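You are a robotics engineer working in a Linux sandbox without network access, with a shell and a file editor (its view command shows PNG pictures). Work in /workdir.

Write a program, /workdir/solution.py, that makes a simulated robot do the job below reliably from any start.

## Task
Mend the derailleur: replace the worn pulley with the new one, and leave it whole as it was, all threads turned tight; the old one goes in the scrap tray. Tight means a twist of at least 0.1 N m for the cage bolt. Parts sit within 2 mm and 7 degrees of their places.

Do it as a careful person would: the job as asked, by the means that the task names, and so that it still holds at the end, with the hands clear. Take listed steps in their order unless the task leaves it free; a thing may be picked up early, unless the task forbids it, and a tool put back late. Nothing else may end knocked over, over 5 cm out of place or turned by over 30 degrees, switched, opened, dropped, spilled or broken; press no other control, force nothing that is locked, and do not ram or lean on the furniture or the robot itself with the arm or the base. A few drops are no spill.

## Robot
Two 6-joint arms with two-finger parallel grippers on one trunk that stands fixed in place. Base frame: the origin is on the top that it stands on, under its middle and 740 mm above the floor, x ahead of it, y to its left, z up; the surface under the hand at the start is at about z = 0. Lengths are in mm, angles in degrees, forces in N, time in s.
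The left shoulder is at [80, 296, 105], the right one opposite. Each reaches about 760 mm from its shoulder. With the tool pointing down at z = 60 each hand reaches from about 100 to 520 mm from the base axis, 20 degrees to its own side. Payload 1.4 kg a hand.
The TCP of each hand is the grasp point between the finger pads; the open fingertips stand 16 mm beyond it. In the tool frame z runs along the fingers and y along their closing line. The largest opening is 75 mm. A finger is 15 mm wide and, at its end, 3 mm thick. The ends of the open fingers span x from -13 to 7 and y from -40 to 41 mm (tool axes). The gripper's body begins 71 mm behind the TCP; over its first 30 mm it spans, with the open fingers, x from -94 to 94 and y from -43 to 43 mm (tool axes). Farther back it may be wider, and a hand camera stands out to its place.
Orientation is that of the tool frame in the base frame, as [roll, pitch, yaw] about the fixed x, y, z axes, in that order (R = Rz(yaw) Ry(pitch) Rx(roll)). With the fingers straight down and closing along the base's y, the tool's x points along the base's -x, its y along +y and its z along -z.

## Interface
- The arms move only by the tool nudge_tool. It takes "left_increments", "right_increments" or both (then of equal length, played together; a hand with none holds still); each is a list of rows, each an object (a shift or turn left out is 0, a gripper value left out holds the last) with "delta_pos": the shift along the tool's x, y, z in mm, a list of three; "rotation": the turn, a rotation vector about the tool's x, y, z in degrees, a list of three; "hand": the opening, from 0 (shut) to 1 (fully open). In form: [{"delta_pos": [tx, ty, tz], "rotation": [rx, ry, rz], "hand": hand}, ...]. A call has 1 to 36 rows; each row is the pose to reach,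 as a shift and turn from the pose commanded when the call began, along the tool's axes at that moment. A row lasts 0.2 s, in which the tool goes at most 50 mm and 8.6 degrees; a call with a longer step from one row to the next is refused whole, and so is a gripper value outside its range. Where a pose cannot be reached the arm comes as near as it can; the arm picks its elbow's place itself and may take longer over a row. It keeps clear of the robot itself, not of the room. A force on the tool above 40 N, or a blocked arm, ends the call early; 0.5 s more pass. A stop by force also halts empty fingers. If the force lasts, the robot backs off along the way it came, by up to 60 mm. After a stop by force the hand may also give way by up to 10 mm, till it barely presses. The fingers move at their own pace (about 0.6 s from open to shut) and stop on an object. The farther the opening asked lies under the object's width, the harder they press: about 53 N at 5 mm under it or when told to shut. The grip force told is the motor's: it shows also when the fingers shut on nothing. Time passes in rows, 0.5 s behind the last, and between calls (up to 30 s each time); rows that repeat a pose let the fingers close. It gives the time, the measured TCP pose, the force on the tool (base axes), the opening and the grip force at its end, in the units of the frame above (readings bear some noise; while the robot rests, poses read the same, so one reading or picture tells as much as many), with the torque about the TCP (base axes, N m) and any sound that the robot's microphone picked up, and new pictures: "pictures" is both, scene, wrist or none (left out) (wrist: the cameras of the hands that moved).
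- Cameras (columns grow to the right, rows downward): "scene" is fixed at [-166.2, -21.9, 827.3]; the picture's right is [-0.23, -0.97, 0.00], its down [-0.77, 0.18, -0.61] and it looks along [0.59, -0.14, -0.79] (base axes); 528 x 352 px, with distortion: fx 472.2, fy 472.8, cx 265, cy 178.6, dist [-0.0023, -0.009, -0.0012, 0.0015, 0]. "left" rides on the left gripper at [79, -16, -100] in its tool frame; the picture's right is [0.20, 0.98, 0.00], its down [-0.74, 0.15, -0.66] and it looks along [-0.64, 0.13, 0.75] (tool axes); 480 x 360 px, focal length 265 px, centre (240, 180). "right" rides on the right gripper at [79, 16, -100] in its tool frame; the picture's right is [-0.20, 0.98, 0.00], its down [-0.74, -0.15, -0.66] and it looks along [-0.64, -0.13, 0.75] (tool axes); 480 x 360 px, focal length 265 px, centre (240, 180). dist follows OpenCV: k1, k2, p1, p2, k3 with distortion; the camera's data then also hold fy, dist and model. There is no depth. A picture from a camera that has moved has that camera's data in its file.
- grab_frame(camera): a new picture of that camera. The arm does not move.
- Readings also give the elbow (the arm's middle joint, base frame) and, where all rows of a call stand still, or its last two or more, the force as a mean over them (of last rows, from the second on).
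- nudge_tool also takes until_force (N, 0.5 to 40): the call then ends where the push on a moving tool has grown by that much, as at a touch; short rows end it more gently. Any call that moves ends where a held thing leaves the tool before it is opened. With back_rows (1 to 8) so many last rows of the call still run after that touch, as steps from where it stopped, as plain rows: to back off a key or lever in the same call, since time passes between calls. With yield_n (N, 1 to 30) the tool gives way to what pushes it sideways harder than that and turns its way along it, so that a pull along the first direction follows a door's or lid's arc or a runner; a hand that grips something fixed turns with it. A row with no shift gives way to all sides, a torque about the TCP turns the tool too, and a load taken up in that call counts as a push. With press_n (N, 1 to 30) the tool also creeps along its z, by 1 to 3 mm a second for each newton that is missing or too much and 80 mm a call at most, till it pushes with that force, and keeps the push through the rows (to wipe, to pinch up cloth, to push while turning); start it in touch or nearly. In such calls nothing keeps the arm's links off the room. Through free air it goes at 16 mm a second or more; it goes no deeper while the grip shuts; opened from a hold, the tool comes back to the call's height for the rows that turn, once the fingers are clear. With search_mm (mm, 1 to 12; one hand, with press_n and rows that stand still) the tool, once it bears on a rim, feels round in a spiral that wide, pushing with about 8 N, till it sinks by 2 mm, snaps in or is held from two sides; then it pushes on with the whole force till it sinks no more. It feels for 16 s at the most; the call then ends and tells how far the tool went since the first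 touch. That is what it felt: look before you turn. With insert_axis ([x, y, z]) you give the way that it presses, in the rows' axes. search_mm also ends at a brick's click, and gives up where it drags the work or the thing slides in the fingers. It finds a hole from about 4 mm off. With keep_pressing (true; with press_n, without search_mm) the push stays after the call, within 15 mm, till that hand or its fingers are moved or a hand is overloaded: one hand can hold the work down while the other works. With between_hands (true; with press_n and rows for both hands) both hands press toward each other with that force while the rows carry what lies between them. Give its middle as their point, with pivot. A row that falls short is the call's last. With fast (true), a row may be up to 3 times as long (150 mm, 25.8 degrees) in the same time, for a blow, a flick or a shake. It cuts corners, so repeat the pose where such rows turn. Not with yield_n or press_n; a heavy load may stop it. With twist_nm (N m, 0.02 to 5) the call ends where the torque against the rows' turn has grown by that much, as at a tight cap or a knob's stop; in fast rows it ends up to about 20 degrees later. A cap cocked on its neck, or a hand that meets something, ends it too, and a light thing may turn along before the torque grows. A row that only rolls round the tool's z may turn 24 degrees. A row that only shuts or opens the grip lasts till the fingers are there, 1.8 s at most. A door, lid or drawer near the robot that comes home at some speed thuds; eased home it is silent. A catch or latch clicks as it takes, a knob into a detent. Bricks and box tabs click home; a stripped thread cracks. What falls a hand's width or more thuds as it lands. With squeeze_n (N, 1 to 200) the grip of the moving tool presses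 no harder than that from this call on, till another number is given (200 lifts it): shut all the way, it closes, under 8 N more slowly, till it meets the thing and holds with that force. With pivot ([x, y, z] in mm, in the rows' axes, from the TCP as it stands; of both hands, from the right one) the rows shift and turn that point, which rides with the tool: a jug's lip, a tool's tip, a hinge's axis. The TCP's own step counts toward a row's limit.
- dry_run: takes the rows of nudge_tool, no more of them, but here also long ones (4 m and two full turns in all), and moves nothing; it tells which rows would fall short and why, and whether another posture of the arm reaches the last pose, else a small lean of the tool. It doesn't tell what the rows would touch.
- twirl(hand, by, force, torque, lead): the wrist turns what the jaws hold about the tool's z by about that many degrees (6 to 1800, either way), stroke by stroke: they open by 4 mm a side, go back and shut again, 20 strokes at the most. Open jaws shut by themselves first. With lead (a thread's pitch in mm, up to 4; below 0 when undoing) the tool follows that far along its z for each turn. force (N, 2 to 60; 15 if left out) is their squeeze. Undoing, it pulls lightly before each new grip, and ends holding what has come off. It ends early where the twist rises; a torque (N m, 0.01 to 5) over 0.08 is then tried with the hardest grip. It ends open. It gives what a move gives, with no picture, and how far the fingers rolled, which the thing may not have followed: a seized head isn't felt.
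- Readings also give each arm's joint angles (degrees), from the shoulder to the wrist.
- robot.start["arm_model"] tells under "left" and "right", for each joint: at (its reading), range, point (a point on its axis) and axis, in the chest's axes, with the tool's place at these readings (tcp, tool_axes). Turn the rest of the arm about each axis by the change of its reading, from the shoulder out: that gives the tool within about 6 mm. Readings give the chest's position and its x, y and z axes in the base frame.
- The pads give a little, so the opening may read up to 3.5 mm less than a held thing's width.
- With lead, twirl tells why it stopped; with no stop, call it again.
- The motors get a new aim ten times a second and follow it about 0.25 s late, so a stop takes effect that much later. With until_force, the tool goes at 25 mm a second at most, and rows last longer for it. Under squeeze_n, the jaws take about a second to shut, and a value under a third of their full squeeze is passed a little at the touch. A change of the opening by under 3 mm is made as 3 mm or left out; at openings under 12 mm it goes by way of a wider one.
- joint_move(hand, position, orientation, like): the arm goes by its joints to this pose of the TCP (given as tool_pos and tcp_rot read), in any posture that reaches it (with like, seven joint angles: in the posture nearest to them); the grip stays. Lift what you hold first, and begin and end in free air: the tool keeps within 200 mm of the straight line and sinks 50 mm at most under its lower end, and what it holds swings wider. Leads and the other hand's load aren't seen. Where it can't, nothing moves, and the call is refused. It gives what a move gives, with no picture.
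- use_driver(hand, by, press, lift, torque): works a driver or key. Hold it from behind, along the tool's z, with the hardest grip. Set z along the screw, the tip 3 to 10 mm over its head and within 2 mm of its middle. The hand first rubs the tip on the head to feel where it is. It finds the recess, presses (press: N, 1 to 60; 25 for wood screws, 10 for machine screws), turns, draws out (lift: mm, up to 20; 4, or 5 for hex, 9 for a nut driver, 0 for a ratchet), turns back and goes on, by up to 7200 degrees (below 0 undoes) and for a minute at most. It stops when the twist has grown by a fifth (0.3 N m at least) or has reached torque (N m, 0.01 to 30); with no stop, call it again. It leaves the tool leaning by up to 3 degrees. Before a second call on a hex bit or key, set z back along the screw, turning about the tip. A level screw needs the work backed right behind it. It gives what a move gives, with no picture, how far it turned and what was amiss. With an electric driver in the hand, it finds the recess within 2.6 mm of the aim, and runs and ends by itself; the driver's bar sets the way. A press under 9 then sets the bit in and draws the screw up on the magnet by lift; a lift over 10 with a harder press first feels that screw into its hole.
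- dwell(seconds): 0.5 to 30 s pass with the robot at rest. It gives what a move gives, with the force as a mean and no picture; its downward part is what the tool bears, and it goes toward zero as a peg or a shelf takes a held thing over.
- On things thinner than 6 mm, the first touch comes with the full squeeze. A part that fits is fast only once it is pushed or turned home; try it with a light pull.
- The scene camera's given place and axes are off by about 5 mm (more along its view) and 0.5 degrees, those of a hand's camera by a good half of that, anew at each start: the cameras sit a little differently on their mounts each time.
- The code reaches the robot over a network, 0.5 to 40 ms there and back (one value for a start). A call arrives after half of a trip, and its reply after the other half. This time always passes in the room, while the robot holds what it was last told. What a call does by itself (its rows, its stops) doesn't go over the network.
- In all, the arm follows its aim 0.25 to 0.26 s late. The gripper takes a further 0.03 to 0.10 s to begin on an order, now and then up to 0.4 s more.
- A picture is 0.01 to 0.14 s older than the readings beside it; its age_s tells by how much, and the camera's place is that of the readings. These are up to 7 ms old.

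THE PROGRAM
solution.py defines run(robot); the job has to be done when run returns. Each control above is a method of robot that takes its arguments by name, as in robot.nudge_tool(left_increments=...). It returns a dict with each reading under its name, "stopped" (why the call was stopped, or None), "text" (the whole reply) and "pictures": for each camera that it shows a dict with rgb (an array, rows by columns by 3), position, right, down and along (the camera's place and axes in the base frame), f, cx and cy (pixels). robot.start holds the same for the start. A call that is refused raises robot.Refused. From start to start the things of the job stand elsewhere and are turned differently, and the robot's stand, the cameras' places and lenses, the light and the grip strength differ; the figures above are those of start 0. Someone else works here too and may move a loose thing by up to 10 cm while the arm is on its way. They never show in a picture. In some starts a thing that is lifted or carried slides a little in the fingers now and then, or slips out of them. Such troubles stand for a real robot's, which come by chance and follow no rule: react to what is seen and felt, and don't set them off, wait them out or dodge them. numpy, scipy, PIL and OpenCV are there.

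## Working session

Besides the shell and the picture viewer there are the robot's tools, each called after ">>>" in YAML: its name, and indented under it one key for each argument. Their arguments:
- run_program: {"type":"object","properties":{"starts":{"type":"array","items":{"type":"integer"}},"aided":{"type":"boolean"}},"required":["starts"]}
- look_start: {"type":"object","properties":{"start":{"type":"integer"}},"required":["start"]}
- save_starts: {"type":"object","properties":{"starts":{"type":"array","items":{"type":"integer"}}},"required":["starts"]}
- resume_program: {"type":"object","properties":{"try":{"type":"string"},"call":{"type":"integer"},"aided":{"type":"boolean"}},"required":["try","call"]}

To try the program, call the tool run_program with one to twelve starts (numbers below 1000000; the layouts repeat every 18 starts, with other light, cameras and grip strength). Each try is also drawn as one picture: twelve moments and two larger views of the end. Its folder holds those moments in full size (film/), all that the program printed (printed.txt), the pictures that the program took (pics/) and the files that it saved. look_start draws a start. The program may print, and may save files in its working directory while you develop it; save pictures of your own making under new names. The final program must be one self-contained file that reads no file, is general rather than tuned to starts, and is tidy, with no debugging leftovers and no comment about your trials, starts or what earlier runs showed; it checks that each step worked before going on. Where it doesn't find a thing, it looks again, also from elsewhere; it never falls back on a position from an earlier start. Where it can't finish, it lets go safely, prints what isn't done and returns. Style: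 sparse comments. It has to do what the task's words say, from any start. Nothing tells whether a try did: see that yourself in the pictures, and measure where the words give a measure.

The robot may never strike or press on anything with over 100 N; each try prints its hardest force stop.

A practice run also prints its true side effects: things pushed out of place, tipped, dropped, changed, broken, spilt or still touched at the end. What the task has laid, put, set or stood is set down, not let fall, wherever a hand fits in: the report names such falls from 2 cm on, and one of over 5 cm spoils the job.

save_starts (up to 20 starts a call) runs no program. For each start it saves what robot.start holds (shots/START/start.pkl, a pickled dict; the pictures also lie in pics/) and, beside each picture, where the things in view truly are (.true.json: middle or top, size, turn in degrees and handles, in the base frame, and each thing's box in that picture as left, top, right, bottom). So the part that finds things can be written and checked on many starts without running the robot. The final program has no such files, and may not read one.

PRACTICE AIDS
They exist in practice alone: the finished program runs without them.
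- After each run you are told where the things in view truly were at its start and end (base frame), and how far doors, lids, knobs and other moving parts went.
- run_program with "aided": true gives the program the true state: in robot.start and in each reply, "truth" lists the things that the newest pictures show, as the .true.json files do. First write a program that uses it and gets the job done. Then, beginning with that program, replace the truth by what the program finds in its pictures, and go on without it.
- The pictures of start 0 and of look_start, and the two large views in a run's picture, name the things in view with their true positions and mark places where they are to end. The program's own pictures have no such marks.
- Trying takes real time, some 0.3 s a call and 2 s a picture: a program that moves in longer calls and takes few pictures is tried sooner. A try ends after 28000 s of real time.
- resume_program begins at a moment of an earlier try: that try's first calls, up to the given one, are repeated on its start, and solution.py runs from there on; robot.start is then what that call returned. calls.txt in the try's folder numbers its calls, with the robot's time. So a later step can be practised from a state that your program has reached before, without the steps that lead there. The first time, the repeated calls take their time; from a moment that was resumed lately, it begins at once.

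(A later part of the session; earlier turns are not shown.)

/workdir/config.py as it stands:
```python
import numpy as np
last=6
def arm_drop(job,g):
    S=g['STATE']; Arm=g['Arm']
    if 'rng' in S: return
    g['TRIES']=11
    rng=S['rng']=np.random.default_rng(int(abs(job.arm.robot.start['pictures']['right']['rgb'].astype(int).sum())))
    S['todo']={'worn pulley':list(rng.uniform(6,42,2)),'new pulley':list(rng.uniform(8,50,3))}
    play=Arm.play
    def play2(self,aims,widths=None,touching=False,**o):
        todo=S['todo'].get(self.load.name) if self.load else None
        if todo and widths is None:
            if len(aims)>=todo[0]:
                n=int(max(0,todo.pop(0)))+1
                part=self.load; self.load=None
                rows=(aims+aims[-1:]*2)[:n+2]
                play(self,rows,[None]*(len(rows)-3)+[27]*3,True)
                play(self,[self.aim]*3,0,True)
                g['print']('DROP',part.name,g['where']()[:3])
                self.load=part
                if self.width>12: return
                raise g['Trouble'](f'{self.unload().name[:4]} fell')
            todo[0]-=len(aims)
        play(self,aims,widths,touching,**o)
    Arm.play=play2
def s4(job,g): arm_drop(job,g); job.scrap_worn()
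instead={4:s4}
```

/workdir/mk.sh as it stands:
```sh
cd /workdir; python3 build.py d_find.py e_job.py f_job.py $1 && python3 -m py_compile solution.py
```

```bash
cd /workdir; : > config.py; sh mk.sh; cp solution.py old/final_060.py; cp -r src old/src_060; wc -l solution.py; awk 'length>120' solution.py | wc -l; grep -nE "open\(|pickle|truth|config|import " solution.py; python3 -m pyflakes solution.py 2>&1 | head; grep -n "#" solution.py; sed -n 1,400p solution.py
```

```text
1544 solution.py
0
2:from itertools import chain
4:import cv2
5:import numpy as np
6:from scipy.spatial.transform import Rotation
python3.13: No module named pyflakes
87:# ---------------------------------------------------------------- outlines
151:# The derailleur's frame: origin on the table under the guide pulley, x toward the other pulley.
162:# Pulleys have their origin at the foot of the bore, the plate at the middle of its top face.
178:# The finger on the tool's +y side, shut: far root, far tip, near tip, outer tip, knee, shoulder.
181:# Upright columns, each given as height, two ends and radius.
229:# ---------------------------------------------------------------- fitting outlines to pictures
355:        # The last unknown is how far bright things spread over dark ones.
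393:# ---------------------------------------------------------------- the arm
612:# ---------------------------------------------------------------- finding things
749:# ---------------------------------------------------------------- looking and moving about
1000:# ---------------------------------------------------------------- the job
1114:    # ------------------------------------------------------------ picking up and laying down
1233:            # Circling herds the bolts that hang in the plate into their bores.
1250:    # ------------------------------------------------------------ the pulleys
1317:    # ------------------------------------------------------------ the plate
1379:    # ------------------------------------------------------------ the bolts
"""Replaces a derailleur's worn pulley with the right hand, guided by its hand camera."""
from itertools import chain

import cv2
import numpy as np
from scipy.spatial.transform import Rotation

UP = np.array([0., 0., 1.])
TIP = 16.0
OPEN = 75.0
CAMERA_POS = np.array([79., 16., -100.])
CAMERA_ROT = Rotation.from_matrix(np.array(
    [[-0.2021, 0.9794, 0.0], [-0.7383, -0.1524, -0.657], [-0.6434, -0.1328, 0.7539]]).T).as_matrix()


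class Trouble(Exception):
    pass


def turn(vector):
    return Rotation.from_rotvec(vector, degrees=True).as_matrix()


def turn_vector(matrix):
    return Rotation.from_matrix(matrix).as_rotvec(degrees=True)


def spin(angle):
    return turn([0, 0, angle])


def unit(v):
    return np.asarray(v, float) / (np.linalg.norm(v) + 1e-12)


def heading(v):
    return float(np.degrees(np.arctan2(v[1], v[0])))


def wrap(angle, period=360.0):
    return (angle + period / 2) % period - period / 2


def down(yaw):
    """Fingers down; the camera then looks toward the heading yaw."""
    return spin(yaw) @ np.diag([-1., 1., -1.])


class Pose:
    def __init__(self, p=(0, 0, 0), R=np.eye(3)):
        self.p, self.R = np.array(p, float), np.array(R, float)

    def __matmul__(self, other):
        return Pose(self.p + self.R @ other.p, self.R @ other.R)

    def __call__(self, points):
        return np.asarray(points, float) @ self.R.T + self.p

    def inverse(self):
        return Pose(-self.R.T @ self.p, self.R.T)

    def plus(self, step):
        """Shifted by step[:3] and turned on the spot by step[3:6], both in the outer axes."""
        return Pose(self.p + step[:3], turn(step[3:6]) @ self.R)

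    def minus(self, other):
        return np.r_[self.p - other.p, turn_vector(self.R @ other.R.T)]

    def shifted(self, by):
        return Pose(self.p + by, self.R)

    def raised(self, by):
        return Pose(self.p + UP * by, self.R)

    def at_height(self, z):
        return Pose([self.p[0], self.p[1], z], self.R)

    @property
    def tilt(self):
        return float(np.degrees(np.arccos(min(1.0, abs(self.R[2, 2])))))


def line(a, b, n):
    return [a.plus(b.minus(a) * k / n) for k in range(1, n + 1)]


# ---------------------------------------------------------------- outlines

BRIGHT, DARK = np.full(3, 1 / 3), np.full(3, -1 / 3)
STEEL_ON_BLUE = np.array([0.6, 0.3, 0.0])
BLUE_ON_TABLE = np.array([-0.8, 0.0, 0.4])
RED = np.array([0.65, -0.7, 0.0])


class Edges:
    """Points on outlines that run anticlockwise, with tangents and the colour step from outside to inside.
    The top of a side wall (wall 1) counts only where that wall is turned away, its foot (-1) only where it shows."""

    def __init__(self, points, tangents, step, name, wall=1):
        n = len(points)
        self.points, self.tangents = np.asarray(points, float), np.asarray(tangents, float)
        self.step = np.broadcast_to(step, (n, 3))
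        self.name = np.broadcast_to(np.asarray(name, object), n)
        self.wall = np.broadcast_to(wall, n)

    def fields(self):
        return self.points, self.tangents, self.step, self.name, self.wall

    def __add__(self, other):
        return Edges(*(np.concatenate(pair) for pair in zip(self.fields(), other.fields())))

    def __getitem__(self, which):
        return Edges(*(field[which] for field in self.fields()))

    def placed(self, pose):
        return Edges(pose(self.points), self.tangents @ pose.R.T, self.step, self.name, self.wall)


def join(parts):
    parts = list(parts)
    return sum(parts[1:], parts[0])


def path(corners, counts, step, name, wall=1, trim=0.1):
    corners = np.asarray(corners, float)
    points, tangents = [], []
    for a, b, n in zip(corners[:-1], corners[1:], np.broadcast_to(counts, len(corners) - 1)):
        for k in range(n):
            points.append(a + (b - a) * (trim + (1 - 2 * trim) * (k + 0.5) / n))
            tangents.append(unit(b - a))
    return Edges(points, tangents, step, name, wall)


def arc(centre, radius, n, step, name, wall=1, span=(0, 360)):
    a = np.radians(span[0] + (span[1] - span[0]) * (np.arange(n) + 0.5) / n)
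    return Edges(np.c_[np.cos(a), np.sin(a), 0 * a] * radius + centre,
                 np.c_[-np.sin(a), np.cos(a), 0 * a], step, name, wall)


def hexagon(centre, flat, n, step, name):
    a = np.radians(30 + 60 * np.arange(7))
    return path(np.c_[np.cos(a), np.sin(a), 0 * a] * flat / 0.866 + centre, n, step, name, trim=0.15)


def teeth(z, tip, tip_half, root_half, step, name):
    tooth = path([[20, -root_half, z], [tip, -tip_half, z], [tip, tip_half, z], [20, root_half, z]],
                 [2, 1, 2], step, name, trim=0.15)
    return join(tooth.placed(Pose(R=spin(k * TOOTH))) for k in range(11))


# The derailleur's frame: origin on the table under the guide pulley, x toward the other pulley.
TOOTH = 360 / 11
SPAN = 72.0
PULLEY_Z, PLATE_Z, HEAD_Z, RIB_Z = 62.0, 76.0, 81.0, 87.0
STAND = join([hexagon([x, y, 10.2], 4.4, 2, STEEL_ON_BLUE, 'screw') for x in (-38, 59.7) for y in (28.3, 91.2)]
             + [hexagon([18, 78, 47.35], 6.4, 3, BRIGHT, 'knuckle'),
                path([[-49, 16.9, 6.6], [71.2, 16.9, 6.6], [71.2, 102.2, 6.6], [-49, 102.2, 6.6], [-49, 16.9, 6.6]],
                     14, BLUE_ON_TABLE, 'base', trim=0.03)])
STAND_COVER = [(64, (0, 0), (0, 0), 26), (60, (0, 0), (SPAN, 0), 11), (58, (-17, 14), (-17, 14), 16),
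               (45, (-17, 14), (18, 78), 15), (32, (-17, 14), (18, 78), 16), (20, (18, 78), (18, 78), 13),
               (38, (18, 78), (46, 88), 5)]
# Pulleys have their origin at the foot of the bore, the plate at the middle of its top face.
GUIDE = teeth(6.68, 26.05, 1.78, 2.7, BRIGHT, 'guide')
WORN = teeth(6.5, 24.78, 0.78, 1.54, DARK, 'worn') + join(
    arc([0, 0, z], 17.3, 11, DARK, 'worn', wall) for z, wall in ((6.5, 1), (3.5, -1)))
NEW = teeth(6.65, 26.0, 1.66, 2.6, RED, 'new') + arc([0, 0, 10.65], 9.04, 20, -RED, 'ring', wall=0)
PLATE = join([arc([-SPAN / 2, 0, 0], 14.7, 30, BRIGHT, 'plate', span=(37, 323)),
              arc([SPAN / 2, 0, 0], 14.7, 30, BRIGHT, 'plate', span=(-143, 143)),
              path([[-20, -7.8, 0], [20, -7.8, 0]], 12, BRIGHT, 'plate', trim=0),
              path([[20, 7.8, 0], [-20, 7.8, 0]], 12, BRIGHT, 'plate', trim=0)])
INNER = join([arc([SPAN, 0, 62], 12.7, 24, DARK, 'inner', span=(-135, 135)),
              path([[29, -7.8, 62], [60, -7.8, 62]], 8, DARK, 'inner', trim=0),
              path([[60, 7.8, 62], [29, 7.8, 62]], 8, DARK, 'inner', trim=0)])
PLATE_COVER = [(-1, (-36, 0), (-36, 0), 16), (-1, (36, 0), (36, 0), 16), (-1, (-36, 0), (36, 0), 9)] + [
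    (z, (-11, 0), (11, 0), 3.5) for z in (4, 8, 11)]
PLATE_SEAT = Pose([SPAN / 2, 0, PLATE_Z])
FLANGE = arc([0, 0, 0.6], 6.67, 24, DARK, 'flange', wall=0)
# The finger on the tool's +y side, shut: far root, far tip, near tip, outer tip, knee, shoulder.
FINGER = np.array([[-51.1, 1.87, -37.4], [-6.6, 0, 15.2], [5.45, 0.2, 15.95], [6.14, 2.64, 16.1],
                   [6.2, 7.45, -11.3], [6.4, 23.6, -50.3]])
# Upright columns, each given as height, two ends and radius.
STAND_SOLIDS = [(73, (0, 0), (0, 0), 26.5), (76, (0, 0), (SPAN, 0), 13), (59, (-17, 14), (-17, 14), 17),
                (48, (-17, 14), (18, 78), 17), (43, (18, 78), (48, 89), 7), (43, (18, 78), (14, 104), 7)]
LEAFLET_SIZE, LEAFLET_FACE = (420, 265), unit([0, -2, 1])


def off_line(points, a, b):
    """Level distances from a segment."""
    d, points = np.subtract(b, a), points[..., :2] - a
    along = np.clip(points @ d / (d @ d + 1e-9), 0, 1)
    return np.linalg.norm(points - along[..., None] * d, axis=-1)


def covered(points, eye, cover):
    """Which points lie behind level capsules, each given as height, two ends and radius."""
    hidden = np.zeros(len(points), bool)
    for z, a, b, radius in cover:
        t = (z - points[:, 2]) / (eye[2] - points[:, 2])
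        hidden |= (t > 1e-3) & (off_line(points + t[:, None] * (eye - points), a, b) < radius)
    return hidden


def moved_cover(cover, pose):
    return [(pose([*a, z])[2], pose([*a, z])[:2], pose([*b, z])[:2], r) for z, a, b, r in cover]


def finger_edges(width):
    parts = []
    for side in (-1, 1):
        corners = (FINGER + [0, width / 2, 0]) * [1, side, 1]
        corners[0] = corners[1] + 0.7 * (corners[0] - corners[1])
        far = int(width > (15 if side < 0 else 50))
        part = path(corners, [40 * far, 6 * far, 2 * (width > 8), 14, 24], DARK, 'finger', 0, 0.08)
        part.tangents = part.tangents * -side
        parts.append(part)
    return join(parts)


def hand_points(width):
    """Points on fingers, body, camera and wrist, in the fingertips' frame."""
    sections = (0, 7, 3), (13, 18, 5), (27, 30, 8), (40, 41, 13), (53, 52, 19), (66, 94, 24)
    fingers = [[x, side * (width / 2 + y), -back] for back, far, thick in sections
               for x in np.linspace(-far, 6.5, 2 + far // 16) for side in (-1, 1) for y in (0, thick)]
    body = [[x, y, -back] for x in range(-94, 11, 26) for y in (-43, -15, 15, 43) for back in (87, 117)]
    camera = [[x, y, -back] for x in (40, 72, 102) for y in (0, 32) for back in (108, 141)]
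    wrist = [[x - 44, y, -back] for x, y in ((40, 0), (-40, 0), (0, 40), (0, -40)) for back in (150, 190, 230)]
    return np.array(fingers + body + camera + wrist, float)

# ---------------------------------------------------------------- fitting outlines to pictures

class Picture:
    def __init__(self, data, width=OPEN):
        self.rgb = np.asarray(data['rgb'])
        self.image = cv2.GaussianBlur(self.rgb.astype(np.float32), (0, 0), 0.7)
        self.gain = np.clip(110 / (cv2.GaussianBlur(self.image.mean(2), (0, 0), 3) + 10), 1, 3)
        self.f, self.centre = float(data['f']), np.array([data['cx'], data['cy']], float)
        self.width = width
        self.blocked = np.zeros(self.rgb.shape[:2], np.uint8)
        self.camera, self.cover = None, []

    def pixels(self, points):
        """Of points in the camera's frame."""
        return self.centre + self.f * points[..., :2] / np.maximum(points[..., 2:], 1.0)

    def project(self, points):
        return self.pixels(self.camera.inverse()(points))

    def hidden(self, points):
        return covered(points, self.camera.p, self.cover)

    def colours(self, pixels, order=cv2.INTER_CUBIC):
        at = (pixels - 0.5).astype(np.float32)
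        return cv2.remap(self.image, at[..., 0], at[..., 1], order, borderMode=cv2.BORDER_REPLICATE)

    def cells(self, pixels):
        at = np.clip(pixels, 0, np.subtract(self.blocked.shape[::-1], 1)).astype(int)
        return at[..., 1], at[..., 0]

    def free(self, pixels):
        inside = (pixels > 3) & (pixels < np.subtract(self.blocked.shape[::-1], 3))
        return inside.all(-1) & (self.blocked[self.cells(pixels)] == 0)

    def block(self, points, margin=3):
        """Masks the hull of points in the camera's frame."""
        hull = cv2.convexHull(np.round(self.pixels(points)).astype(np.int32))
        cv2.fillConvexPoly(self.blocked, hull, 1)
        cv2.polylines(self.blocked, [hull], True, 1, 2 * margin)

    def block_fingers(self, mount):
        body = np.vstack([FINGER, [[6, 26, -70], [-55, 0, -60], [6, 0, -62]]]) + [0, self.width / 2, -TIP]
        for side in (-1, 1):
            for piece in ([0, 1, 2, 3, 4, 8], [0, 4, 5, 6, 7, 8]):
                self.block(mount.inverse()(body[piece] * [1, side, 1]))
        self.blocked[int(self.centre[1] + 0.39 * self.f):] = 1

    def outline(self, edges, view, cover=()):
        """Pixels, outward normals and visibility of edges whose frame lies at view in the camera's."""
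        pixels = self.pixels(view(edges.points))
        along = self.pixels(view(edges.points + 0.1 * edges.tangents)) - pixels
        along /= np.linalg.norm(along, axis=1, keepdims=True) + 1e-12
        eye = view.inverse().p
        sight = eye - edges.points
        facing = (edges.tangents[:, 1] * sight[:, 0] - edges.tangents[:, 0] * sight[:, 1]) / sight[:, 2]
        seen = self.free(pixels) & ~covered(edges.points, eye, cover) & (edges.wall * (facing - 0.08) <= 0)
        return pixels, along[:, ::-1] * [-1, 1], seen

    def find_steps(self, pixels, normals, step, reach):
        """Offsets along the normals to the best colour steps, and their strengths."""
        s = np.arange(-reach - 1, reach + 1.01, 0.5)
        line = pixels[:, None] + s[None, :, None] * normals[:, None]
        across = (normals[:, ::-1] * [1, -1])[:, None]
        profile = np.einsum('nsc,nc->ns', sum(self.colours(line + k * across) for k in (-0.7, 0, 0.7)) / 3, step)
        slope = profile[:, :-2] - profile[:, 2:]
        left, middle, right, s = slope[:, :-2], slope[:, 1:-1], slope[:, 2:], s[2:-2]
        score = np.where((middle >= left) & (middle >= right), middle * np.exp(-0.6 * (s / reach) ** 2), 0)
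        best = np.arange(len(pixels)), score.argmax(1)
        bend = np.minimum(left[best] - 2 * middle[best] + right[best], -1e-6)
        offset = s[best[1]] + np.clip(0.25 * (left[best] - right[best]) / bend, -0.5, 0.5)
        return offset, np.where(score[best] > 0, middle[best], 0) * self.gain[self.cells(pixels)]

    def match(self, pixels, normals, step, shifts):
        """How well an outline agrees with the picture at each of the shifts, from -1 to 1."""
        at = pixels[None] + shifts[:, None]
        change = self.colours(at - 1.3 * normals, cv2.INTER_LINEAR) - self.colours(at + 1.3 * normals, cv2.INTER_LINEAR)
        return (np.tanh(np.einsum('knc,nc->kn', change, step) * self.gain[self.cells(at)] / 35) * self.free(at)).mean(1)


def pixel_grid(reach, pitch=1.0):
    s = np.arange(-reach, reach + 0.01, pitch)
    return np.stack(np.meshgrid(s, s), -1).reshape(-1, 2)


class Fit:
    """Least squares for parameters x, from the prior x = 0 with the given covariance.
    layout(x) lists (picture, edges, view, cover) for all that is to be matched."""
    NOISE = 0.3

    def __init__(self, layout, covariance, search=0, reaches=(3, 2, 1.5, 1.5)):
        self.layout = layout
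        self.prior = np.linalg.inv(covariance)
        self.x = np.zeros(len(covariance))
        self.information = np.zeros_like(self.prior)
        self.names, self.good = np.zeros(0, object), np.zeros(0, bool)
        shift = self.best_shift(search) if search else 0.0
        for reach in reaches:
            self.improve(reach, shift)
            shift = 0.0
        self.covariance = np.linalg.inv(self.prior + self.information)

    def best_shift(self, search):
        shifts = pixel_grid(search, 1.0 if search < 10 else 1.5)
        total = -0.02 * (shifts ** 2).sum(1) / search ** 2
        for picture, edges, view, cover in self.layout(self.x):
            pixels, normals, seen = picture.outline(edges, view, cover)
            if seen.any():
                total = total + seen.sum() / 100 * picture.match(pixels[seen], normals[seen], edges.step[seen], shifts)
        return shifts[total.argmax()]

    def pixels(self, x):
        return np.vstack([picture.pixels(view(edges.points)) for picture, edges, view, _ in self.layout(x)])

    def improve(self, reach, shift):
        rows = []
        for picture, edges, view, cover in self.layout(self.x):
            pixels, normals, seen = picture.outline(edges, view, cover)
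            pixels = pixels + shift
            offset, strength = picture.find_steps(pixels, normals, edges.step, reach)
            rows.append((pixels + offset[:, None] * normals, normals, seen & picture.free(pixels), strength,
                         np.sign(edges.step.sum(1).round(2)), edges.name))
        found, normals, seen, strength, glare, names = (np.concatenate(column) for column in zip(*rows))
        now = self.pixels(self.x)
        slopes = np.stack([((self.pixels(self.x + 0.01 * d) - now) * normals).sum(1) / 0.01
                           for d in np.eye(len(self.x))] + [glare], 1)
        gap = ((found - now) * normals).sum(1)
        # The last unknown is how far bright things spread over dark ones.
        prior = np.pad(self.prior, (0, 1))
        prior[-1, -1] = 1 / 0.2 ** 2
        trust = seen * np.clip((strength - 5) / 8, 0, 1)
        noise = max(self.NOISE, reach / 5)
        weight = trust / noise ** 2
        for _ in range(5):
            normal = slopes.T @ (slopes * weight[:, None])
            step = np.linalg.solve(normal + prior, slopes.T @ (weight * gap) - prior @ np.r_[self.x, 0])
            miss = gap - slopes @ step
            weight = trust / noise ** 2 / (1 + (miss / (1.5 * noise)) ** 2) ** 2
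        self.x = self.x + step[:-1]
        self.information = normal[:-1, :-1] - np.outer(normal[:-1, -1], normal[-1, :-1]) / (normal + prior)[-1, -1]
        self.names, self.good = names[seen], ((trust > 0.3) & (abs(miss) < 0.6))[seen]

    def count(self, *names):
        return int(self.good[np.isin(self.names, names)].sum() if names else self.good.sum())

    def share(self, *names):
        return self.count(*names) / max(1, np.isin(self.names, names).sum() if names else len(self.good))


def spread(*sigmas):
    return np.diag(np.square(np.hstack(sigmas), dtype=float))


def find_mount(pictures):
    """The camera's pose in the fingertips' frame, from the outlines of the fingers."""
    nominal = Pose(CAMERA_POS - [0, 0, TIP], CAMERA_ROT)
    fingers = [finger_edges(picture.width).placed(Pose([0, 0, -TIP])) for picture in pictures]
    start = nominal
    for search, reaches in ((16, (5, 4, 3)), (0, (3, 2, 1.5, 1.5))):
        fit = Fit(lambda x: [(*pair, start.plus(x).inverse(), ()) for pair in zip(pictures, fingers)],
                  spread([4] * 3, [0.2] * 3), search, reaches)
        start = Pose(start.plus(fit.x).p, nominal.R) if search else start.plus(fit.x)
    return start, fit.share()


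# ---------------------------------------------------------------- the arm

def strides(way, pace):
    return max(np.linalg.norm(way[:3]) / pace, np.linalg.norm(way[3:]) / 7.5)


class Chain:
    JOINTS = [0, 1, 3, 4, 5, 6]
```

```bash
cd /workdir; sed -n 400,760p solution.py
```

```text
    JOINTS = [0, 1, 3, 4, 5, 6]
    STRETCHED = 36.0

    def __init__(self, start):
        model, chest = start['arm_model']['right'], np.array(start['chest position'])
        self.at, self.limits, points, axes = (np.array(model[key], float)[self.JOINTS]
                                              for key in ('at', 'range', 'point', 'axis'))
        self.points, self.axes = points + chest, axes / np.linalg.norm(axes, axis=1, keepdims=True)
        tool = Rotation.from_matrix(np.array(model['tool_axes']).T).as_matrix()
        self.tip = Pose(model['tcp'] + chest, tool) @ Pose([0, 0, TIP])
        self.foot = self.points[0] * [1, 1, 0]

    def forward(self, q):
        """The fingertips' pose and its slopes by the joint angles."""
        link, joints = Pose(), []
        for point, axis, angle in zip(self.points, self.axes, q - self.at):
            joints.append((link(point), link.R @ axis))
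            R = cv2.Rodrigues(axis * np.radians(angle))[0]
            link = link @ Pose(point - R @ point, R)
        tip = link @ self.tip
        points, axes = (np.array(column) for column in zip(*joints))
        return tip, np.hstack([np.radians(np.cross(axes, tip.p - points)), axes]).T

    def solve(self, goal):
        """Joint angles for a pose, and by how many degrees they keep clear of their ends."""
        base = heading(goal.p - self.foot)
        q = np.array([base, 25, 80, 65, 90, wrap(base - heading(-goal.R[:, 0]))])
        for _ in range(25):
            tip, slopes = self.forward(q)
            miss = goal.minus(tip)
            if abs(miss).max() < 0.05:
                ends = np.minimum(q - self.limits[:, 0], self.limits[:, 1] - q)
                return q, min(ends.min(), q[2] - self.STRETCHED)
            step = np.linalg.solve(slopes.T @ slopes + 1e-3 * np.eye(6), slopes.T @ miss)
            q = q + step / max(1, abs(step).max() / 15)
        return q, -90.0


class Arm:
    """The right arm. Poses are those of the fingertips' middle; what the motors read is corrected by
    offsets that are learnt from pictures of the derailleur."""
    SLACK = np.array([0.13, 0.06, 0.06, 0.08, 0.1, 0.12])
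    SOFT = 0.4
    FRICTION = np.array([0.12, 0.27, 0.27, 0.11, 0.17, 0.17])

    def __init__(self, robot):
        self.robot, self.reply = robot, robot.start
        self.chain = Chain(robot.start)
        self.mount = Pose(CAMERA_POS - [0, 0, TIP], CAMERA_ROT)
        self.offsets = np.zeros(18)
        self.doubt = spread([0.5, 0.7, 0.7, 1.2, 1.2, 1.5], [10, 10, 5], [1, 1, 4], [1.2] * 3, [0.7] * 3)
        self.slack = np.zeros(6)
        self.aim = self.reading
        self.load = self.held = None

    @property
    def reading(self):
        R = Rotation.from_euler('xyz', self.reply['right_tcp_rot'], degrees=True).as_matrix()
        return Pose(self.reply['right_tool_pos'], R) @ Pose([0, 0, TIP])

    @property
    def joints(self):
        return np.array(self.reply['right_joint angles'])[Chain.JOINTS]

    @property
    def width(self):
        return float(self.reply['right_width'])

    @property
    def pose(self):
        return self.reading.plus(self.sensitivity(self.joints) @ self.offsets + self.slack)

    def sensitivity(self, q):
        tip, slopes = self.chain.forward(q)
        lever = np.radians(np.cross(np.eye(3), tip.p - self.chain.foot - [300, 0, 80])).T
        none = np.zeros((3, 3))
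        return np.hstack([slopes, np.block([[np.eye(3), lever, tip.R, none], [none, np.eye(3), none, tip.R]])])

    def slack_spread(self):
        slopes = self.chain.forward(self.joints)[1] * self.SLACK
        return slopes @ slopes.T + spread([0.12] * 3, [0.05] * 3)

    def uncertainty(self):
        A = self.sensitivity(self.joints)
        return A @ self.doubt @ A.T + self.slack_spread()

    def learn(self, pose, covariance):
        A = self.sensitivity(self.joints)
        gain = self.doubt @ A.T @ np.linalg.inv(A @ self.doubt @ A.T + self.slack_spread() + covariance)
        self.offsets = self.offsets + gain @ (pose.minus(self.reading) - A @ self.offsets)
        self.doubt = self.doubt - gain @ A @ self.doubt + 1e-4 * np.eye(18)

    def believe(self, pose):
        self.slack = pose.minus(self.reading) - self.sensitivity(self.joints) @ self.offsets

    def uncorrected(self, pose):
        return pose.plus(-self.sensitivity(self.chain.solve(pose)[0]) @ self.offsets)

    def as_read(self, goal):
        return self.reading.plus(self.uncorrected(goal).minus(self.uncorrected(self.pose)))

    def room(self, goal):
        return self.chain.solve(self.uncorrected(goal))[1]

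    def picture(self):
        picture = Picture(self.robot.grab_frame(camera='right')['pictures']['right'], self.width)
        picture.camera = self.pose @ self.mount
        picture.block_fingers(self.mount)
        return picture

    def play(self, aims, widths=None, touching=False, **options):
        """Sends commanded poses, one a row, and keeps track of where the command ends."""
        back = Pose([0, 0, -TIP])
        origin, rows = (self.aim @ back).inverse(), []
        for aim, width in zip(aims, np.broadcast_to(widths, len(aims))):
            step = origin @ aim @ back
            rows.append({'delta_pos': step.p.tolist(), 'rotation': turn_vector(step.R).tolist()})
            if width is not None:
                rows[-1]['hand'] = float(np.clip(width / OPEN, 0, 1))
        self.reply = self.robot.nudge_tool(right_increments=rows, **options)
        if self.reply['stopped']:
            aims = [self.reading]
        elif self.cut_short:
            way = [pose for a, b in zip([self.aim] + aims, aims) for pose in line(a, b, 8)]
            aims = [min(way, key=lambda pose: np.linalg.norm(pose.minus(self.reading)))]
        self.aim = aims[-1]
        if not touching:
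            self.lag = np.clip(self.lag, -1.3 * self.FRICTION, 1.3 * self.FRICTION)
        if self.load and self.width < 0.6 * self.load.width:
            raise Trouble(f'the {self.unload().name} slipped out of the fingers')
        if self.reply['stopped'] and not touching:
            raise Trouble('the hand met something on its way')

    def unload(self):
        part, self.load = self.load, None
        part.pose = self.pose @ self.held
        return part

    @property
    def cut_short(self):
        return bool(self.reply['stopped']) or 'out of reach' in self.reply['text']

    @property
    def lag(self):
        """How far each joint trails its command."""
        return np.linalg.solve(self.chain.forward(self.joints)[1], self.aim.minus(self.reading))

    @lag.setter
    def lag(self, lag):
        self.aim = self.reading.plus(self.chain.forward(self.joints)[1] @ lag)

    def go(self, aim, width=None, pace=25.0, hold=0, **options):
        n = int(strides(aim.minus(self.aim), pace)) + 1
        self.play(line(self.aim, aim, min(n, 36 - hold)) + [aim] * hold, width, **options)

    def shift(self, by, width=None, **options):
        self.go(self.aim.shifted(by), width, **options)

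    def move(self, goal, width=None, touching=False, **options):
        """A straight move that leads each joint by its friction."""
        if np.abs(goal.minus(self.pose)).max() > 12:
            self.slack = np.zeros(6)
        aim = self.as_read(goal)
        slopes = self.chain.forward(self.chain.solve(aim)[0])[1]
        travel = np.linalg.solve(slopes, aim.minus(self.reading))
        share = np.clip(abs(travel) / self.SOFT, 0, 1)
        lead = share * self.FRICTION * np.sign(travel) + (1 - share) * np.clip(self.lag, -self.FRICTION, self.FRICTION)
        self.go(aim.plus(slopes @ lead), width, touching=touching, **options)
        if not touching and not self.cut_short:
            self.lag += np.where(abs(travel) > 0.6, 0.6, 0) * (lead - self.lag)

    def travel(self, goal, width=None):
        """A move through free air in which the joints turn evenly."""
        self.slack = np.zeros(6)
        pace, width = (15, None) if self.load else (25, width)
        a, b = (self.chain.solve(pose)[0] for pose in (self.aim, self.as_read(goal)))
        way = [self.chain.forward(q)[0] for q in np.linspace(a, b, 9)]
        n = int(8 * max(strides(q.minus(p), pace) for p, q in zip(way, way[1:]))) + 1
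        aims = [self.chain.forward(q)[0] for q in np.linspace(a, b, n + 1)[1:]]
        for k in range(0, n, 36):
            self.play(aims[k:k + 36], width)

    def settle(self, goal, within=0.5, tries=6, pace=25.0):
        for _ in range(tries):
            miss = goal.minus(self.pose)
            if np.linalg.norm(miss[:3] * [1, 1, 0.7]) < within and np.linalg.norm(miss[3:]) < 0.8:
                return
            self.move(goal, pace=pace)

    def fingers(self, width, **options):
        self.play([self.aim] * 3, width, touching=True, **options)

    def roll(self, angle, rise=0.0, pace=20.0, **options):
        """Turns about the fingers' axis, anticlockwise as seen from above."""
        start, n = self.pose, min(35, int(abs(angle) / pace) + 1)
        zero, aims = self.uncorrected(start).p, []
        for share in np.arange(1, n + 1) / n:
            turned = Pose(R=spin(-angle * share))
            shift = self.uncorrected((start @ turned).raised(rise * share)).p - zero
            aims.append((self.aim @ turned).shifted(shift))
        self.play(aims + aims[-1:], **options)

    def wiggle(self, goal, reach, lean):
        """Circles about a pose while bearing down, twisting to and fro and leaning the way it goes."""
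        aim, aims = self.as_read(goal).raised(-4), []
        for k in range(36):
            swell = min(1, (k + 1) / 4, (35 - k) / 8)
            way = swell * spin(30 * k + 100 * reach)[:, 0]
            aims.append(aim.plus(np.r_[reach * way, lean * np.cross(UP, way) + UP * 2.5 * swell * np.sin(1.4 * k)]))
        self.play(aims, touching=True)


# ---------------------------------------------------------------- finding things

class Grid:
    """Cells of a level plane, x along the rows."""

    def __init__(self, low, high, pitch):
        self.low, self.pitch = np.array(low), pitch
        self.xy = np.stack(np.meshgrid(*(np.arange(a, b, pitch) for a, b in zip(low, high)), indexing='ij'), -1)

    def points(self, z):
        return np.dstack([self.xy, np.full(self.xy.shape[:2], z)])

    def lookup(self, values, points):
        cells = np.clip(np.round((points[:, :2] - self.low) / self.pitch), 0, np.subtract(values.shape, 1)).astype(int)
        return values[cells[:, 0], cells[:, 1]]

    def view(self, picture, z):
        """The picture's colours on the plane at height z, and where they are seen."""
        pixels = picture.project(self.points(z))
        return picture.colours(pixels, cv2.INTER_LINEAR), picture.free(pixels)

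    def stencil(self, reach):
        s = self.pitch * np.arange(-(reach // self.pitch), reach // self.pitch + 1)
        return np.stack(np.meshgrid(s, s, indexing='ij'), -1)

    def peak(self, values):
        return values.max(), self.xy[np.unravel_index(values.argmax(), values.shape)]

    def best_place(self, values, pattern, reach, yaws):
        """The score and pose at which a pattern, a function of x and y, agrees best with the values."""
        best = -np.inf, None
        for yaw in yaws:
            kernel = pattern(*np.moveaxis(self.stencil(reach) @ spin(yaw)[:2, :2], -1, 0)).astype(np.float32)
            score, place = self.peak(cv2.filter2D(np.float32(values), -1, kernel / abs(kernel).sum(),
                                                  borderType=cv2.BORDER_CONSTANT))
            if score > best[0]:
                best = score, Pose([*place, 0], spin(yaw))
        return best


def plate_candidates(picture, z, most=6):
    """Poses at height z where two dark bolts on bright discs stand the plate's span apart."""
    grid = Grid(picture.camera.p[:2] - 330, picture.camera.p[:2] + 330, 1.5)
    colours, seen = grid.view(picture, z)
    light = np.log(colours[..., :2].mean(2) + 15)
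    radius = np.linalg.norm(grid.stencil(13), axis=2)
    disc, ring = (cv2.filter2D(light, -1, part / part.sum()) for part in (radius < 5, (radius > 8.5) & (radius < 13)))
    score = (ring - disc) * seen
    peaks = np.argwhere((score == cv2.dilate(score, np.ones((13, 13)))) & (score > 0.5))
    spots = sorted(((score[i, j], grid.xy[i, j]) for i, j in peaks), key=lambda spot: -spot[0])[:20]
    pairs = [(min(s, t), Pose([*(a + b) / 2, z], spin(heading(b - a))))
             for k, (s, a) in enumerate(spots) for t, b in spots[:k] if abs(np.linalg.norm(b - a) - SPAN) < 8]
    return [pose for _, pose in sorted(pairs, key=lambda pair: -pair[0])[:most]]


def box(x, y, half_x, half_y):
    return (abs(x) < half_x) & (abs(y) < half_y)


class Table:
    """Tells things on the table by their colour, with the grey fingers as the white standard."""

    def __init__(self, pictures, foot):
        self.grid = Grid(foot[:2] - [100, 560], foot[:2] + [700, 560], 4.0)
        self.radius = np.linalg.norm(self.grid.xy - foot[:2], axis=2)
        fingers = np.vstack([picture.image[200:270][picture.blocked[200:270] > 0] for picture in pictures])
        self.white = np.median(fingers / (fingers.mean(1, keepdims=True) + 1e-3), 0)
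        views = [self.hues(picture, 0) for picture in pictures]
        self.tint = np.median(np.hstack([warmth[seen & (self.radius < 330)] for _, warmth, seen in views]))

    def hues(self, picture, z):
        """Red over green and red over blue on a plane, and where they are seen."""
        colours, seen = self.grid.view(picture, z)
        red, green, blue = np.moveaxis(np.log(colours / self.white + 4), -1, 0)
        return red - green, red - blue, seen & (self.radius < 700)

    def surface(self, pictures, z=0):
        """1 where the table is bare, -1 under grey things."""
        bare = grey = False
        for picture in pictures:
            _, warmth, seen = self.hues(picture, z)
            bare = bare | seen & (abs(warmth - self.tint) < 0.14)
            grey = grey | seen & (abs(warmth - 0.05) < 0.18)
        return np.where(bare, 1, -1 * grey)

    def tray(self, pictures):
        def pattern(x, y):
            return 1.5 * (box(x, y, 100, 80) & ~box(x, y, 80, 60)) - box(x, y, 70, 50)
        score, pose = self.grid.best_place(self.surface(pictures, 15), pattern, 130, range(0, 180, 5))
        return pose if score > 0.45 else None

    def leaflet(self, pictures):
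        """The middle of its front edge, with y pointing behind it."""
        def pattern(x, y):
            return 1.0 * (box(x, y, 235, 30) & ((y < 0) | (abs(x) > 210))) - box(x, y - 25, 210, 25)
        score, pose = self.grid.best_place(self.surface(pictures), pattern, 245, range(0, 360, 4))
        return pose if score > 0.65 else None

    def driver(self, pictures):
        votes = np.zeros(self.radius.shape, np.float32)
        for picture in pictures:
            for z in (85, 115, 145):
                redness, warmth, seen = self.hues(picture, z)
                votes += seen * np.where(warmth - redness > 0.8, 1, -0.5)
        score, place = self.grid.peak(cv2.GaussianBlur(votes, (0, 0), 1))
        return place if score > 1.5 else None

    def red(self, picture, z):
        redness, warmth, seen = self.hues(picture, z)
        return seen & (redness > 0.3) & (warmth < 1.35 * redness)

    def dark(self, picture, z):
        colours, seen = self.grid.view(picture, z)
        light = colours.max(2)
        return seen & (light < 0.7 * np.median(light[seen]))

    def spots(self, pictures, colour, leaflet, z, fill=0.15):
        """Where most of a colour lies within a pulley's outline, leaving out the leaflet's print."""
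        radius = np.linalg.norm(self.grid.stencil(48), axis=2)
        disc, around = radius < 23, (radius > 32) & (radius < 48)
        score = np.zeros(self.radius.shape, np.float32)
        for picture in pictures:
            found = colour(self, picture, z)
            if leaflet:
                eye, points = leaflet.inverse()(picture.camera.p), leaflet.inverse()(self.grid.points(z))
                found &= ~behind_leaflet(eye + (points - eye) * (eye[2] - 12) / (eye[2] - z), eye)
            score = np.maximum(score, cv2.filter2D(np.float32(found), -1, disc / disc.sum() - around / around.sum()))
        peaks = (score == cv2.dilate(score, np.ones((9, 9)))) & (score > fill)
        return [Pose([*place, z]) for place in self.grid.xy[peaks][np.argsort(-score[peaks])[:3]]]


def behind_leaflet(points, eye):
    depth, lead = points @ LEAFLET_FACE, eye @ LEAFLET_FACE
    x = eye[0] + (points[..., 0] - eye[0]) * lead / np.maximum(lead - depth, 1)
    return (depth < 0) & (abs(x) < LEAFLET_SIZE[0] / 2 + 15)


# ---------------------------------------------------------------- looking and moving about

NEAR_VIEWS = [(h, 225, 150, 0) for h in (55, 27, 0, -27)]
FAR_VIEWS = [(h, 330, 210, 20) for h in (-26, -9, 8, 25)]
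MORE_VIEWS = [(h, 280, 150, 5) for h in (45, 15, -15, -45)] + [(h, 160, 155, 0) for h in (-35, 0, 35)]
ALL_VIEWS = NEAR_VIEWS + FAR_VIEWS + MORE_VIEWS
POST = Pose([SPAN, 0, PULLEY_Z])
HIGH = 105.0


def spun(pose, angles):
    return [pose @ Pose(R=spin(angle)) for angle in angles]
```

>>> run_program:
  starts: [90,91,92,93,94,95]

```text
start 90: the program ran to its end; ended at 996 s after 810 calls; force stops 0; side effects: none; picture: runs/060_start90/film.png
truly, at the start (base frame, mm): guide pulley middle [341.0, -203.0, 67.0], turned -45.0 degrees; new pulley middle [472.0, -211.0, 5.0], turned -21.0 degrees; cage plate middle [366.0, -228.0, 80.0], turned -45.0 degrees; cage bolt middle [341.0, -202.0, 75.0], turned -45.0 degrees; cage bolt middle [392.0, -253.0, 75.0], turned -45.0 degrees; worn pulley middle [392.0, -254.0, 67.0], turned -45.0 degrees; scrap tray top [225.0, -30.0, 4.0], turned -45.0 degrees; derailleur parts board middle [539.0, -408.0, 26.0], turned -22.0 degrees; hex driver middle [619.0, -397.0, 84.0], turned -22.0 degrees; derailleur leaflet middle [624.0, -85.0, 133.0], turned -55.0 degrees; scrap tray middle [225.0, -30.0, 13.0], turned -45.0 degrees
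truly, at the end (base frame, mm): guide pulley middle [341.0, -203.0, 67.0], turned -45.0 degrees; new pulley middle [392.0, -253.0, 67.0], turned -19.0 degrees; cage plate middle [366.0, -228.0, 80.0], turned -45.0 degrees; cage bolt middle [341.0, -202.0, 75.0], turned -102.0 degrees; cage bolt middle [392.0, -253.0, 75.0], turned 39.0 degrees; worn pulley middle [229.0, -33.0, 9.0], turned 16.0 degrees; scrap tray top [225.0, -30.0, 4.0], turned -45.0 degrees; scrap tray middle [225.0, -30.0, 13.0], turned -45.0 degrees; derailleur parts board middle [539.0, -408.0, 26.0], turned -22.0 degrees; derailleur leaflet middle [624.0, -85.0, 133.0], turned -55.0 degrees; hex driver middle [619.0, -397.0, 84.0], turned -22.0 degrees
A cage bolt holds a twist of 0.16 N m.
A cage bolt holds a twist of 0.13 N m.

start 91: the program ran to its end; ended at 1053 s after 858 calls; force stops 0; side effects: none; picture: runs/060_start91/film.png
truly, at the start (base frame, mm): guide pulley middle [341.0, -203.0, 67.0], turned -45.0 degrees; new pulley middle [360.0, -281.0, 5.0], turned -11.0 degrees; cage plate middle [366.0, -228.0, 80.0], turned -45.0 degrees; cage bolt middle [341.0, -202.0, 75.0], turned -45.0 degrees; cage bolt middle [392.0, -253.0, 75.0], turned -45.0 degrees; worn pulley middle [392.0, -254.0, 67.0], turned -45.0 degrees; scrap tray top [225.0, -30.0, 4.0], turned -45.0 degrees; derailleur parts board middle [564.0, -419.0, 26.0], turned -66.0 degrees; hex driver middle [629.0, -467.0, 84.0], turned -66.0 degrees; scrap tray middle [225.0, -30.0, 13.0], turned -45.0 degrees; derailleur leaflet middle [567.0, 33.0, 133.0], turned -36.0 degrees
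truly, at the end (base frame, mm): guide pulley middle [341.0, -202.0, 67.0], turned -45.0 degrees; new pulley middle [391.0, -253.0, 67.0], turned 110.0 degrees; cage plate middle [366.0, -228.0, 80.0], turned -46.0 degrees; cage bolt middle [341.0, -202.0, 75.0], turned -145.0 degrees; cage bolt middle [392.0, -253.0, 75.0], turned -71.0 degrees; worn pulley middle [227.0, -27.0, 9.0], turned 11.0 degrees; scrap tray top [225.0, -30.0, 4.0], turned -45.0 degrees; scrap tray middle [225.0, -30.0, 13.0], turned -45.0 degrees; derailleur parts board middle [564.0, -419.0, 26.0], turned -66.0 degrees; derailleur leaflet middle [567.0, 33.0, 133.0], turned -36.0 degrees; hex driver middle [629.0, -467.0, 84.0], turned -66.0 degrees
A cage bolt holds a twist of 0.16 N m.
A cage bolt holds a twist of 0.16 N m.

start 92: the program ran to its end; ended at 1036 s after 802 calls; force stops 0; side effects: none; picture: runs/060_start92/film.png
truly, at the start (base frame, mm): guide pulley middle [270.0, -273.0, 67.0], turned -45.0 degrees; new pulley middle [421.0, -321.0, 13.0], turned 100.0 degrees; cage plate middle [296.0, -298.0, 80.0], turned -45.0 degrees; cage bolt middle [270.0, -273.0, 75.0], turned -45.0 degrees; cage bolt middle [321.0, -324.0, 75.0], turned -45.0 degrees; worn pulley middle [321.0, -324.0, 67.0], turned -45.0 degrees; scrap tray top [154.0, -100.0, 4.0], turned -45.0 degrees; derailleur parts board middle [523.0, -426.0, 26.0], turned -15.0 degrees; hex driver middle [601.0, -406.0, 84.0], turned -15.0 degrees; derailleur leaflet middle [568.0, -86.0, 133.0], turned -48.0 degrees; scrap tray middle [154.0, -100.0, 13.0], turned -45.0 degrees
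truly, at the end (base frame, mm): guide pulley middle [271.0, -273.0, 67.0], turned -45.0 degrees; new pulley middle [321.0, -323.0, 67.0], turned 47.0 degrees; cage plate middle [296.0, -299.0, 80.0], turned -45.0 degrees; cage bolt middle [321.0, -324.0, 75.0], turned -93.0 degrees; derailleur parts board middle [523.0, -426.0, 26.0], turned -15.0 degrees; hex driver middle [601.0, -406.0, 84.0], turned -15.0 degrees; scrap tray middle [154.0, -100.0, 13.0], turned -45.0 degrees; derailleur leaflet middle [568.0, -86.0, 133.0], turned -48.0 degrees
A cage bolt holds a twist of 0.15 N m.
A cage bolt holds a twist of 0.13 N m.

start 93: the program ran to its end; ended at 1031 s after 820 calls; force stops 0; side effects: none; picture: runs/060_start93/film.png
truly, at the start (base frame, mm): guide pulley middle [341.0, -273.0, 67.0], turned -45.0 degrees; new pulley middle [492.0, -462.0, 16.0], turned -62.0 degrees; cage plate middle [366.0, -298.0, 80.0], turned -45.0 degrees; cage bolt middle [341.0, -273.0, 75.0], turned -45.0 degrees; cage bolt middle [392.0, -324.0, 75.0], turned -45.0 degrees; worn pulley middle [392.0, -324.0, 67.0], turned -45.0 degrees; scrap tray top [225.0, -100.0, 4.0], turned -45.0 degrees; derailleur parts board middle [618.0, -437.0, 26.0], turned -30.0 degrees; scrap tray middle [225.0, -100.0, 13.0], turned -45.0 degrees; hex driver middle [698.0, -438.0, 84.0], turned -30.0 degrees; derailleur leaflet middle [566.0, -1.0, 133.0], turned -52.0 degrees
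truly, at the end (base frame, mm): guide pulley middle [341.0, -273.0, 67.0], turned -45.0 degrees; new pulley middle [391.0, -324.0, 67.0], turned -111.0 degrees; cage plate middle [366.0, -299.0, 80.0], turned -46.0 degrees; worn pulley middle [228.0, -100.0, 9.0], turned 19.0 degrees; scrap tray top [225.0, -100.0, 4.0], turned -45.0 degrees; derailleur leaflet middle [566.0, -1.0, 133.0], turned -52.0 degrees; scrap tray middle [225.0, -100.0, 13.0], turned -45.0 degrees; derailleur parts board middle [618.0, -437.0, 26.0], turned -30.0 degrees
A cage bolt holds a twist of 0.19 N m.
A cage bolt holds a twist of 0.18 N m.

start 94: the program ran to its end; ended at 1106 s after 851 calls; force stops 0; side effects: none; picture: runs/060_start94/film.png
truly, at the start (base frame, mm): guide pulley middle [341.0, -203.0, 67.0], turned -45.0 degrees; new pulley middle [604.0, -416.0, 17.0], turned -34.0 degrees; cage plate middle [366.0, -228.0, 80.0], turned -45.0 degrees; cage bolt middle [341.0, -202.0, 75.0], turned -45.0 degrees; cage bolt middle [392.0, -253.0, 75.0], turned -45.0 degrees; worn pulley middle [392.0, -254.0, 67.0], turned -45.0 degrees; scrap tray top [225.0, -30.0, 4.0], turned -45.0 degrees; derailleur parts board middle [550.0, -446.0, 26.0], turned -81.0 degrees; hex driver middle [600.0, -509.0, 84.0], turned -81.0 degrees; scrap tray middle [225.0, -30.0, 13.0], turned -45.0 degrees; derailleur leaflet middle [602.0, 13.0, 133.0], turned -39.0 degrees
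truly, at the end (base frame, mm): guide pulley middle [341.0, -203.0, 67.0], turned -45.0 degrees; new pulley middle [392.0, -253.0, 67.0], turned 27.0 degrees; cage plate middle [367.0, -228.0, 80.0], turned -46.0 degrees; cage bolt middle [341.0, -202.0, 75.0], turned -140.0 degrees; cage bolt middle [392.0, -253.0, 75.0], turned 29.0 degrees; worn pulley middle [229.0, -29.0, 9.0], turned 16.0 degrees; scrap tray top [225.0, -30.0, 4.0], turned -45.0 degrees; scrap tray middle [225.0, -30.0, 13.0], turned -45.0 degrees; derailleur parts board middle [550.0, -446.0, 26.0], turned -81.0 degrees; hex driver middle [600.0, -509.0, 84.0], turned -81.0 degrees; derailleur leaflet middle [602.0, 13.0, 133.0], turned -39.0 degrees
A cage bolt holds a twist of 0.17 N m.
A cage bolt holds a twist of 0.16 N m.

start 95: the program ran to its end; ended at 1029 s after 814 calls; force stops 0; side effects: none; picture: runs/060_start95/film.png
truly, at the start (base frame, mm): guide pulley middle [341.0, -203.0, 67.0], turned -45.0 degrees; new pulley middle [493.0, -222.0, 5.0], turned 134.0 degrees; cage plate middle [366.0, -228.0, 80.0], turned -45.0 degrees; cage bolt middle [341.0, -202.0, 75.0], turned -45.0 degrees; cage bolt middle [392.0, -253.0, 75.0], turned -45.0 degrees; worn pulley middle [392.0, -254.0, 67.0], turned -45.0 degrees; scrap tray top [225.0, -30.0, 4.0], turned -45.0 degrees; derailleur parts board middle [604.0, -381.0, 26.0], turned -29.0 degrees; derailleur leaflet middle [512.0, 65.0, 133.0], turned -30.0 degrees; scrap tray middle [225.0, -30.0, 13.0], turned -45.0 degrees
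truly, at the end (base frame, mm): guide pulley middle [341.0, -203.0, 67.0], turned -45.0 degrees; new pulley middle [391.0, -253.0, 67.0], turned 138.0 degrees; cage plate middle [366.0, -228.0, 80.0], turned -45.0 degrees; cage bolt middle [341.0, -202.0, 75.0], turned -76.0 degrees; cage bolt middle [392.0, -253.0, 75.0], turned -110.0 degrees; worn pulley middle [227.0, -31.0, 9.0], turned 15.0 degrees; scrap tray top [225.0, -30.0, 4.0], turned -45.0 degrees; derailleur leaflet middle [512.0, 65.0, 133.0], turned -30.0 degrees; scrap tray middle [225.0, -30.0, 13.0], turned -45.0 degrees; derailleur parts board middle [604.0, -381.0, 26.0], turned -29.0 degrees
A cage bolt holds a twist of 0.18 N m.
A cage bolt holds a twist of 0.17 N m.
```

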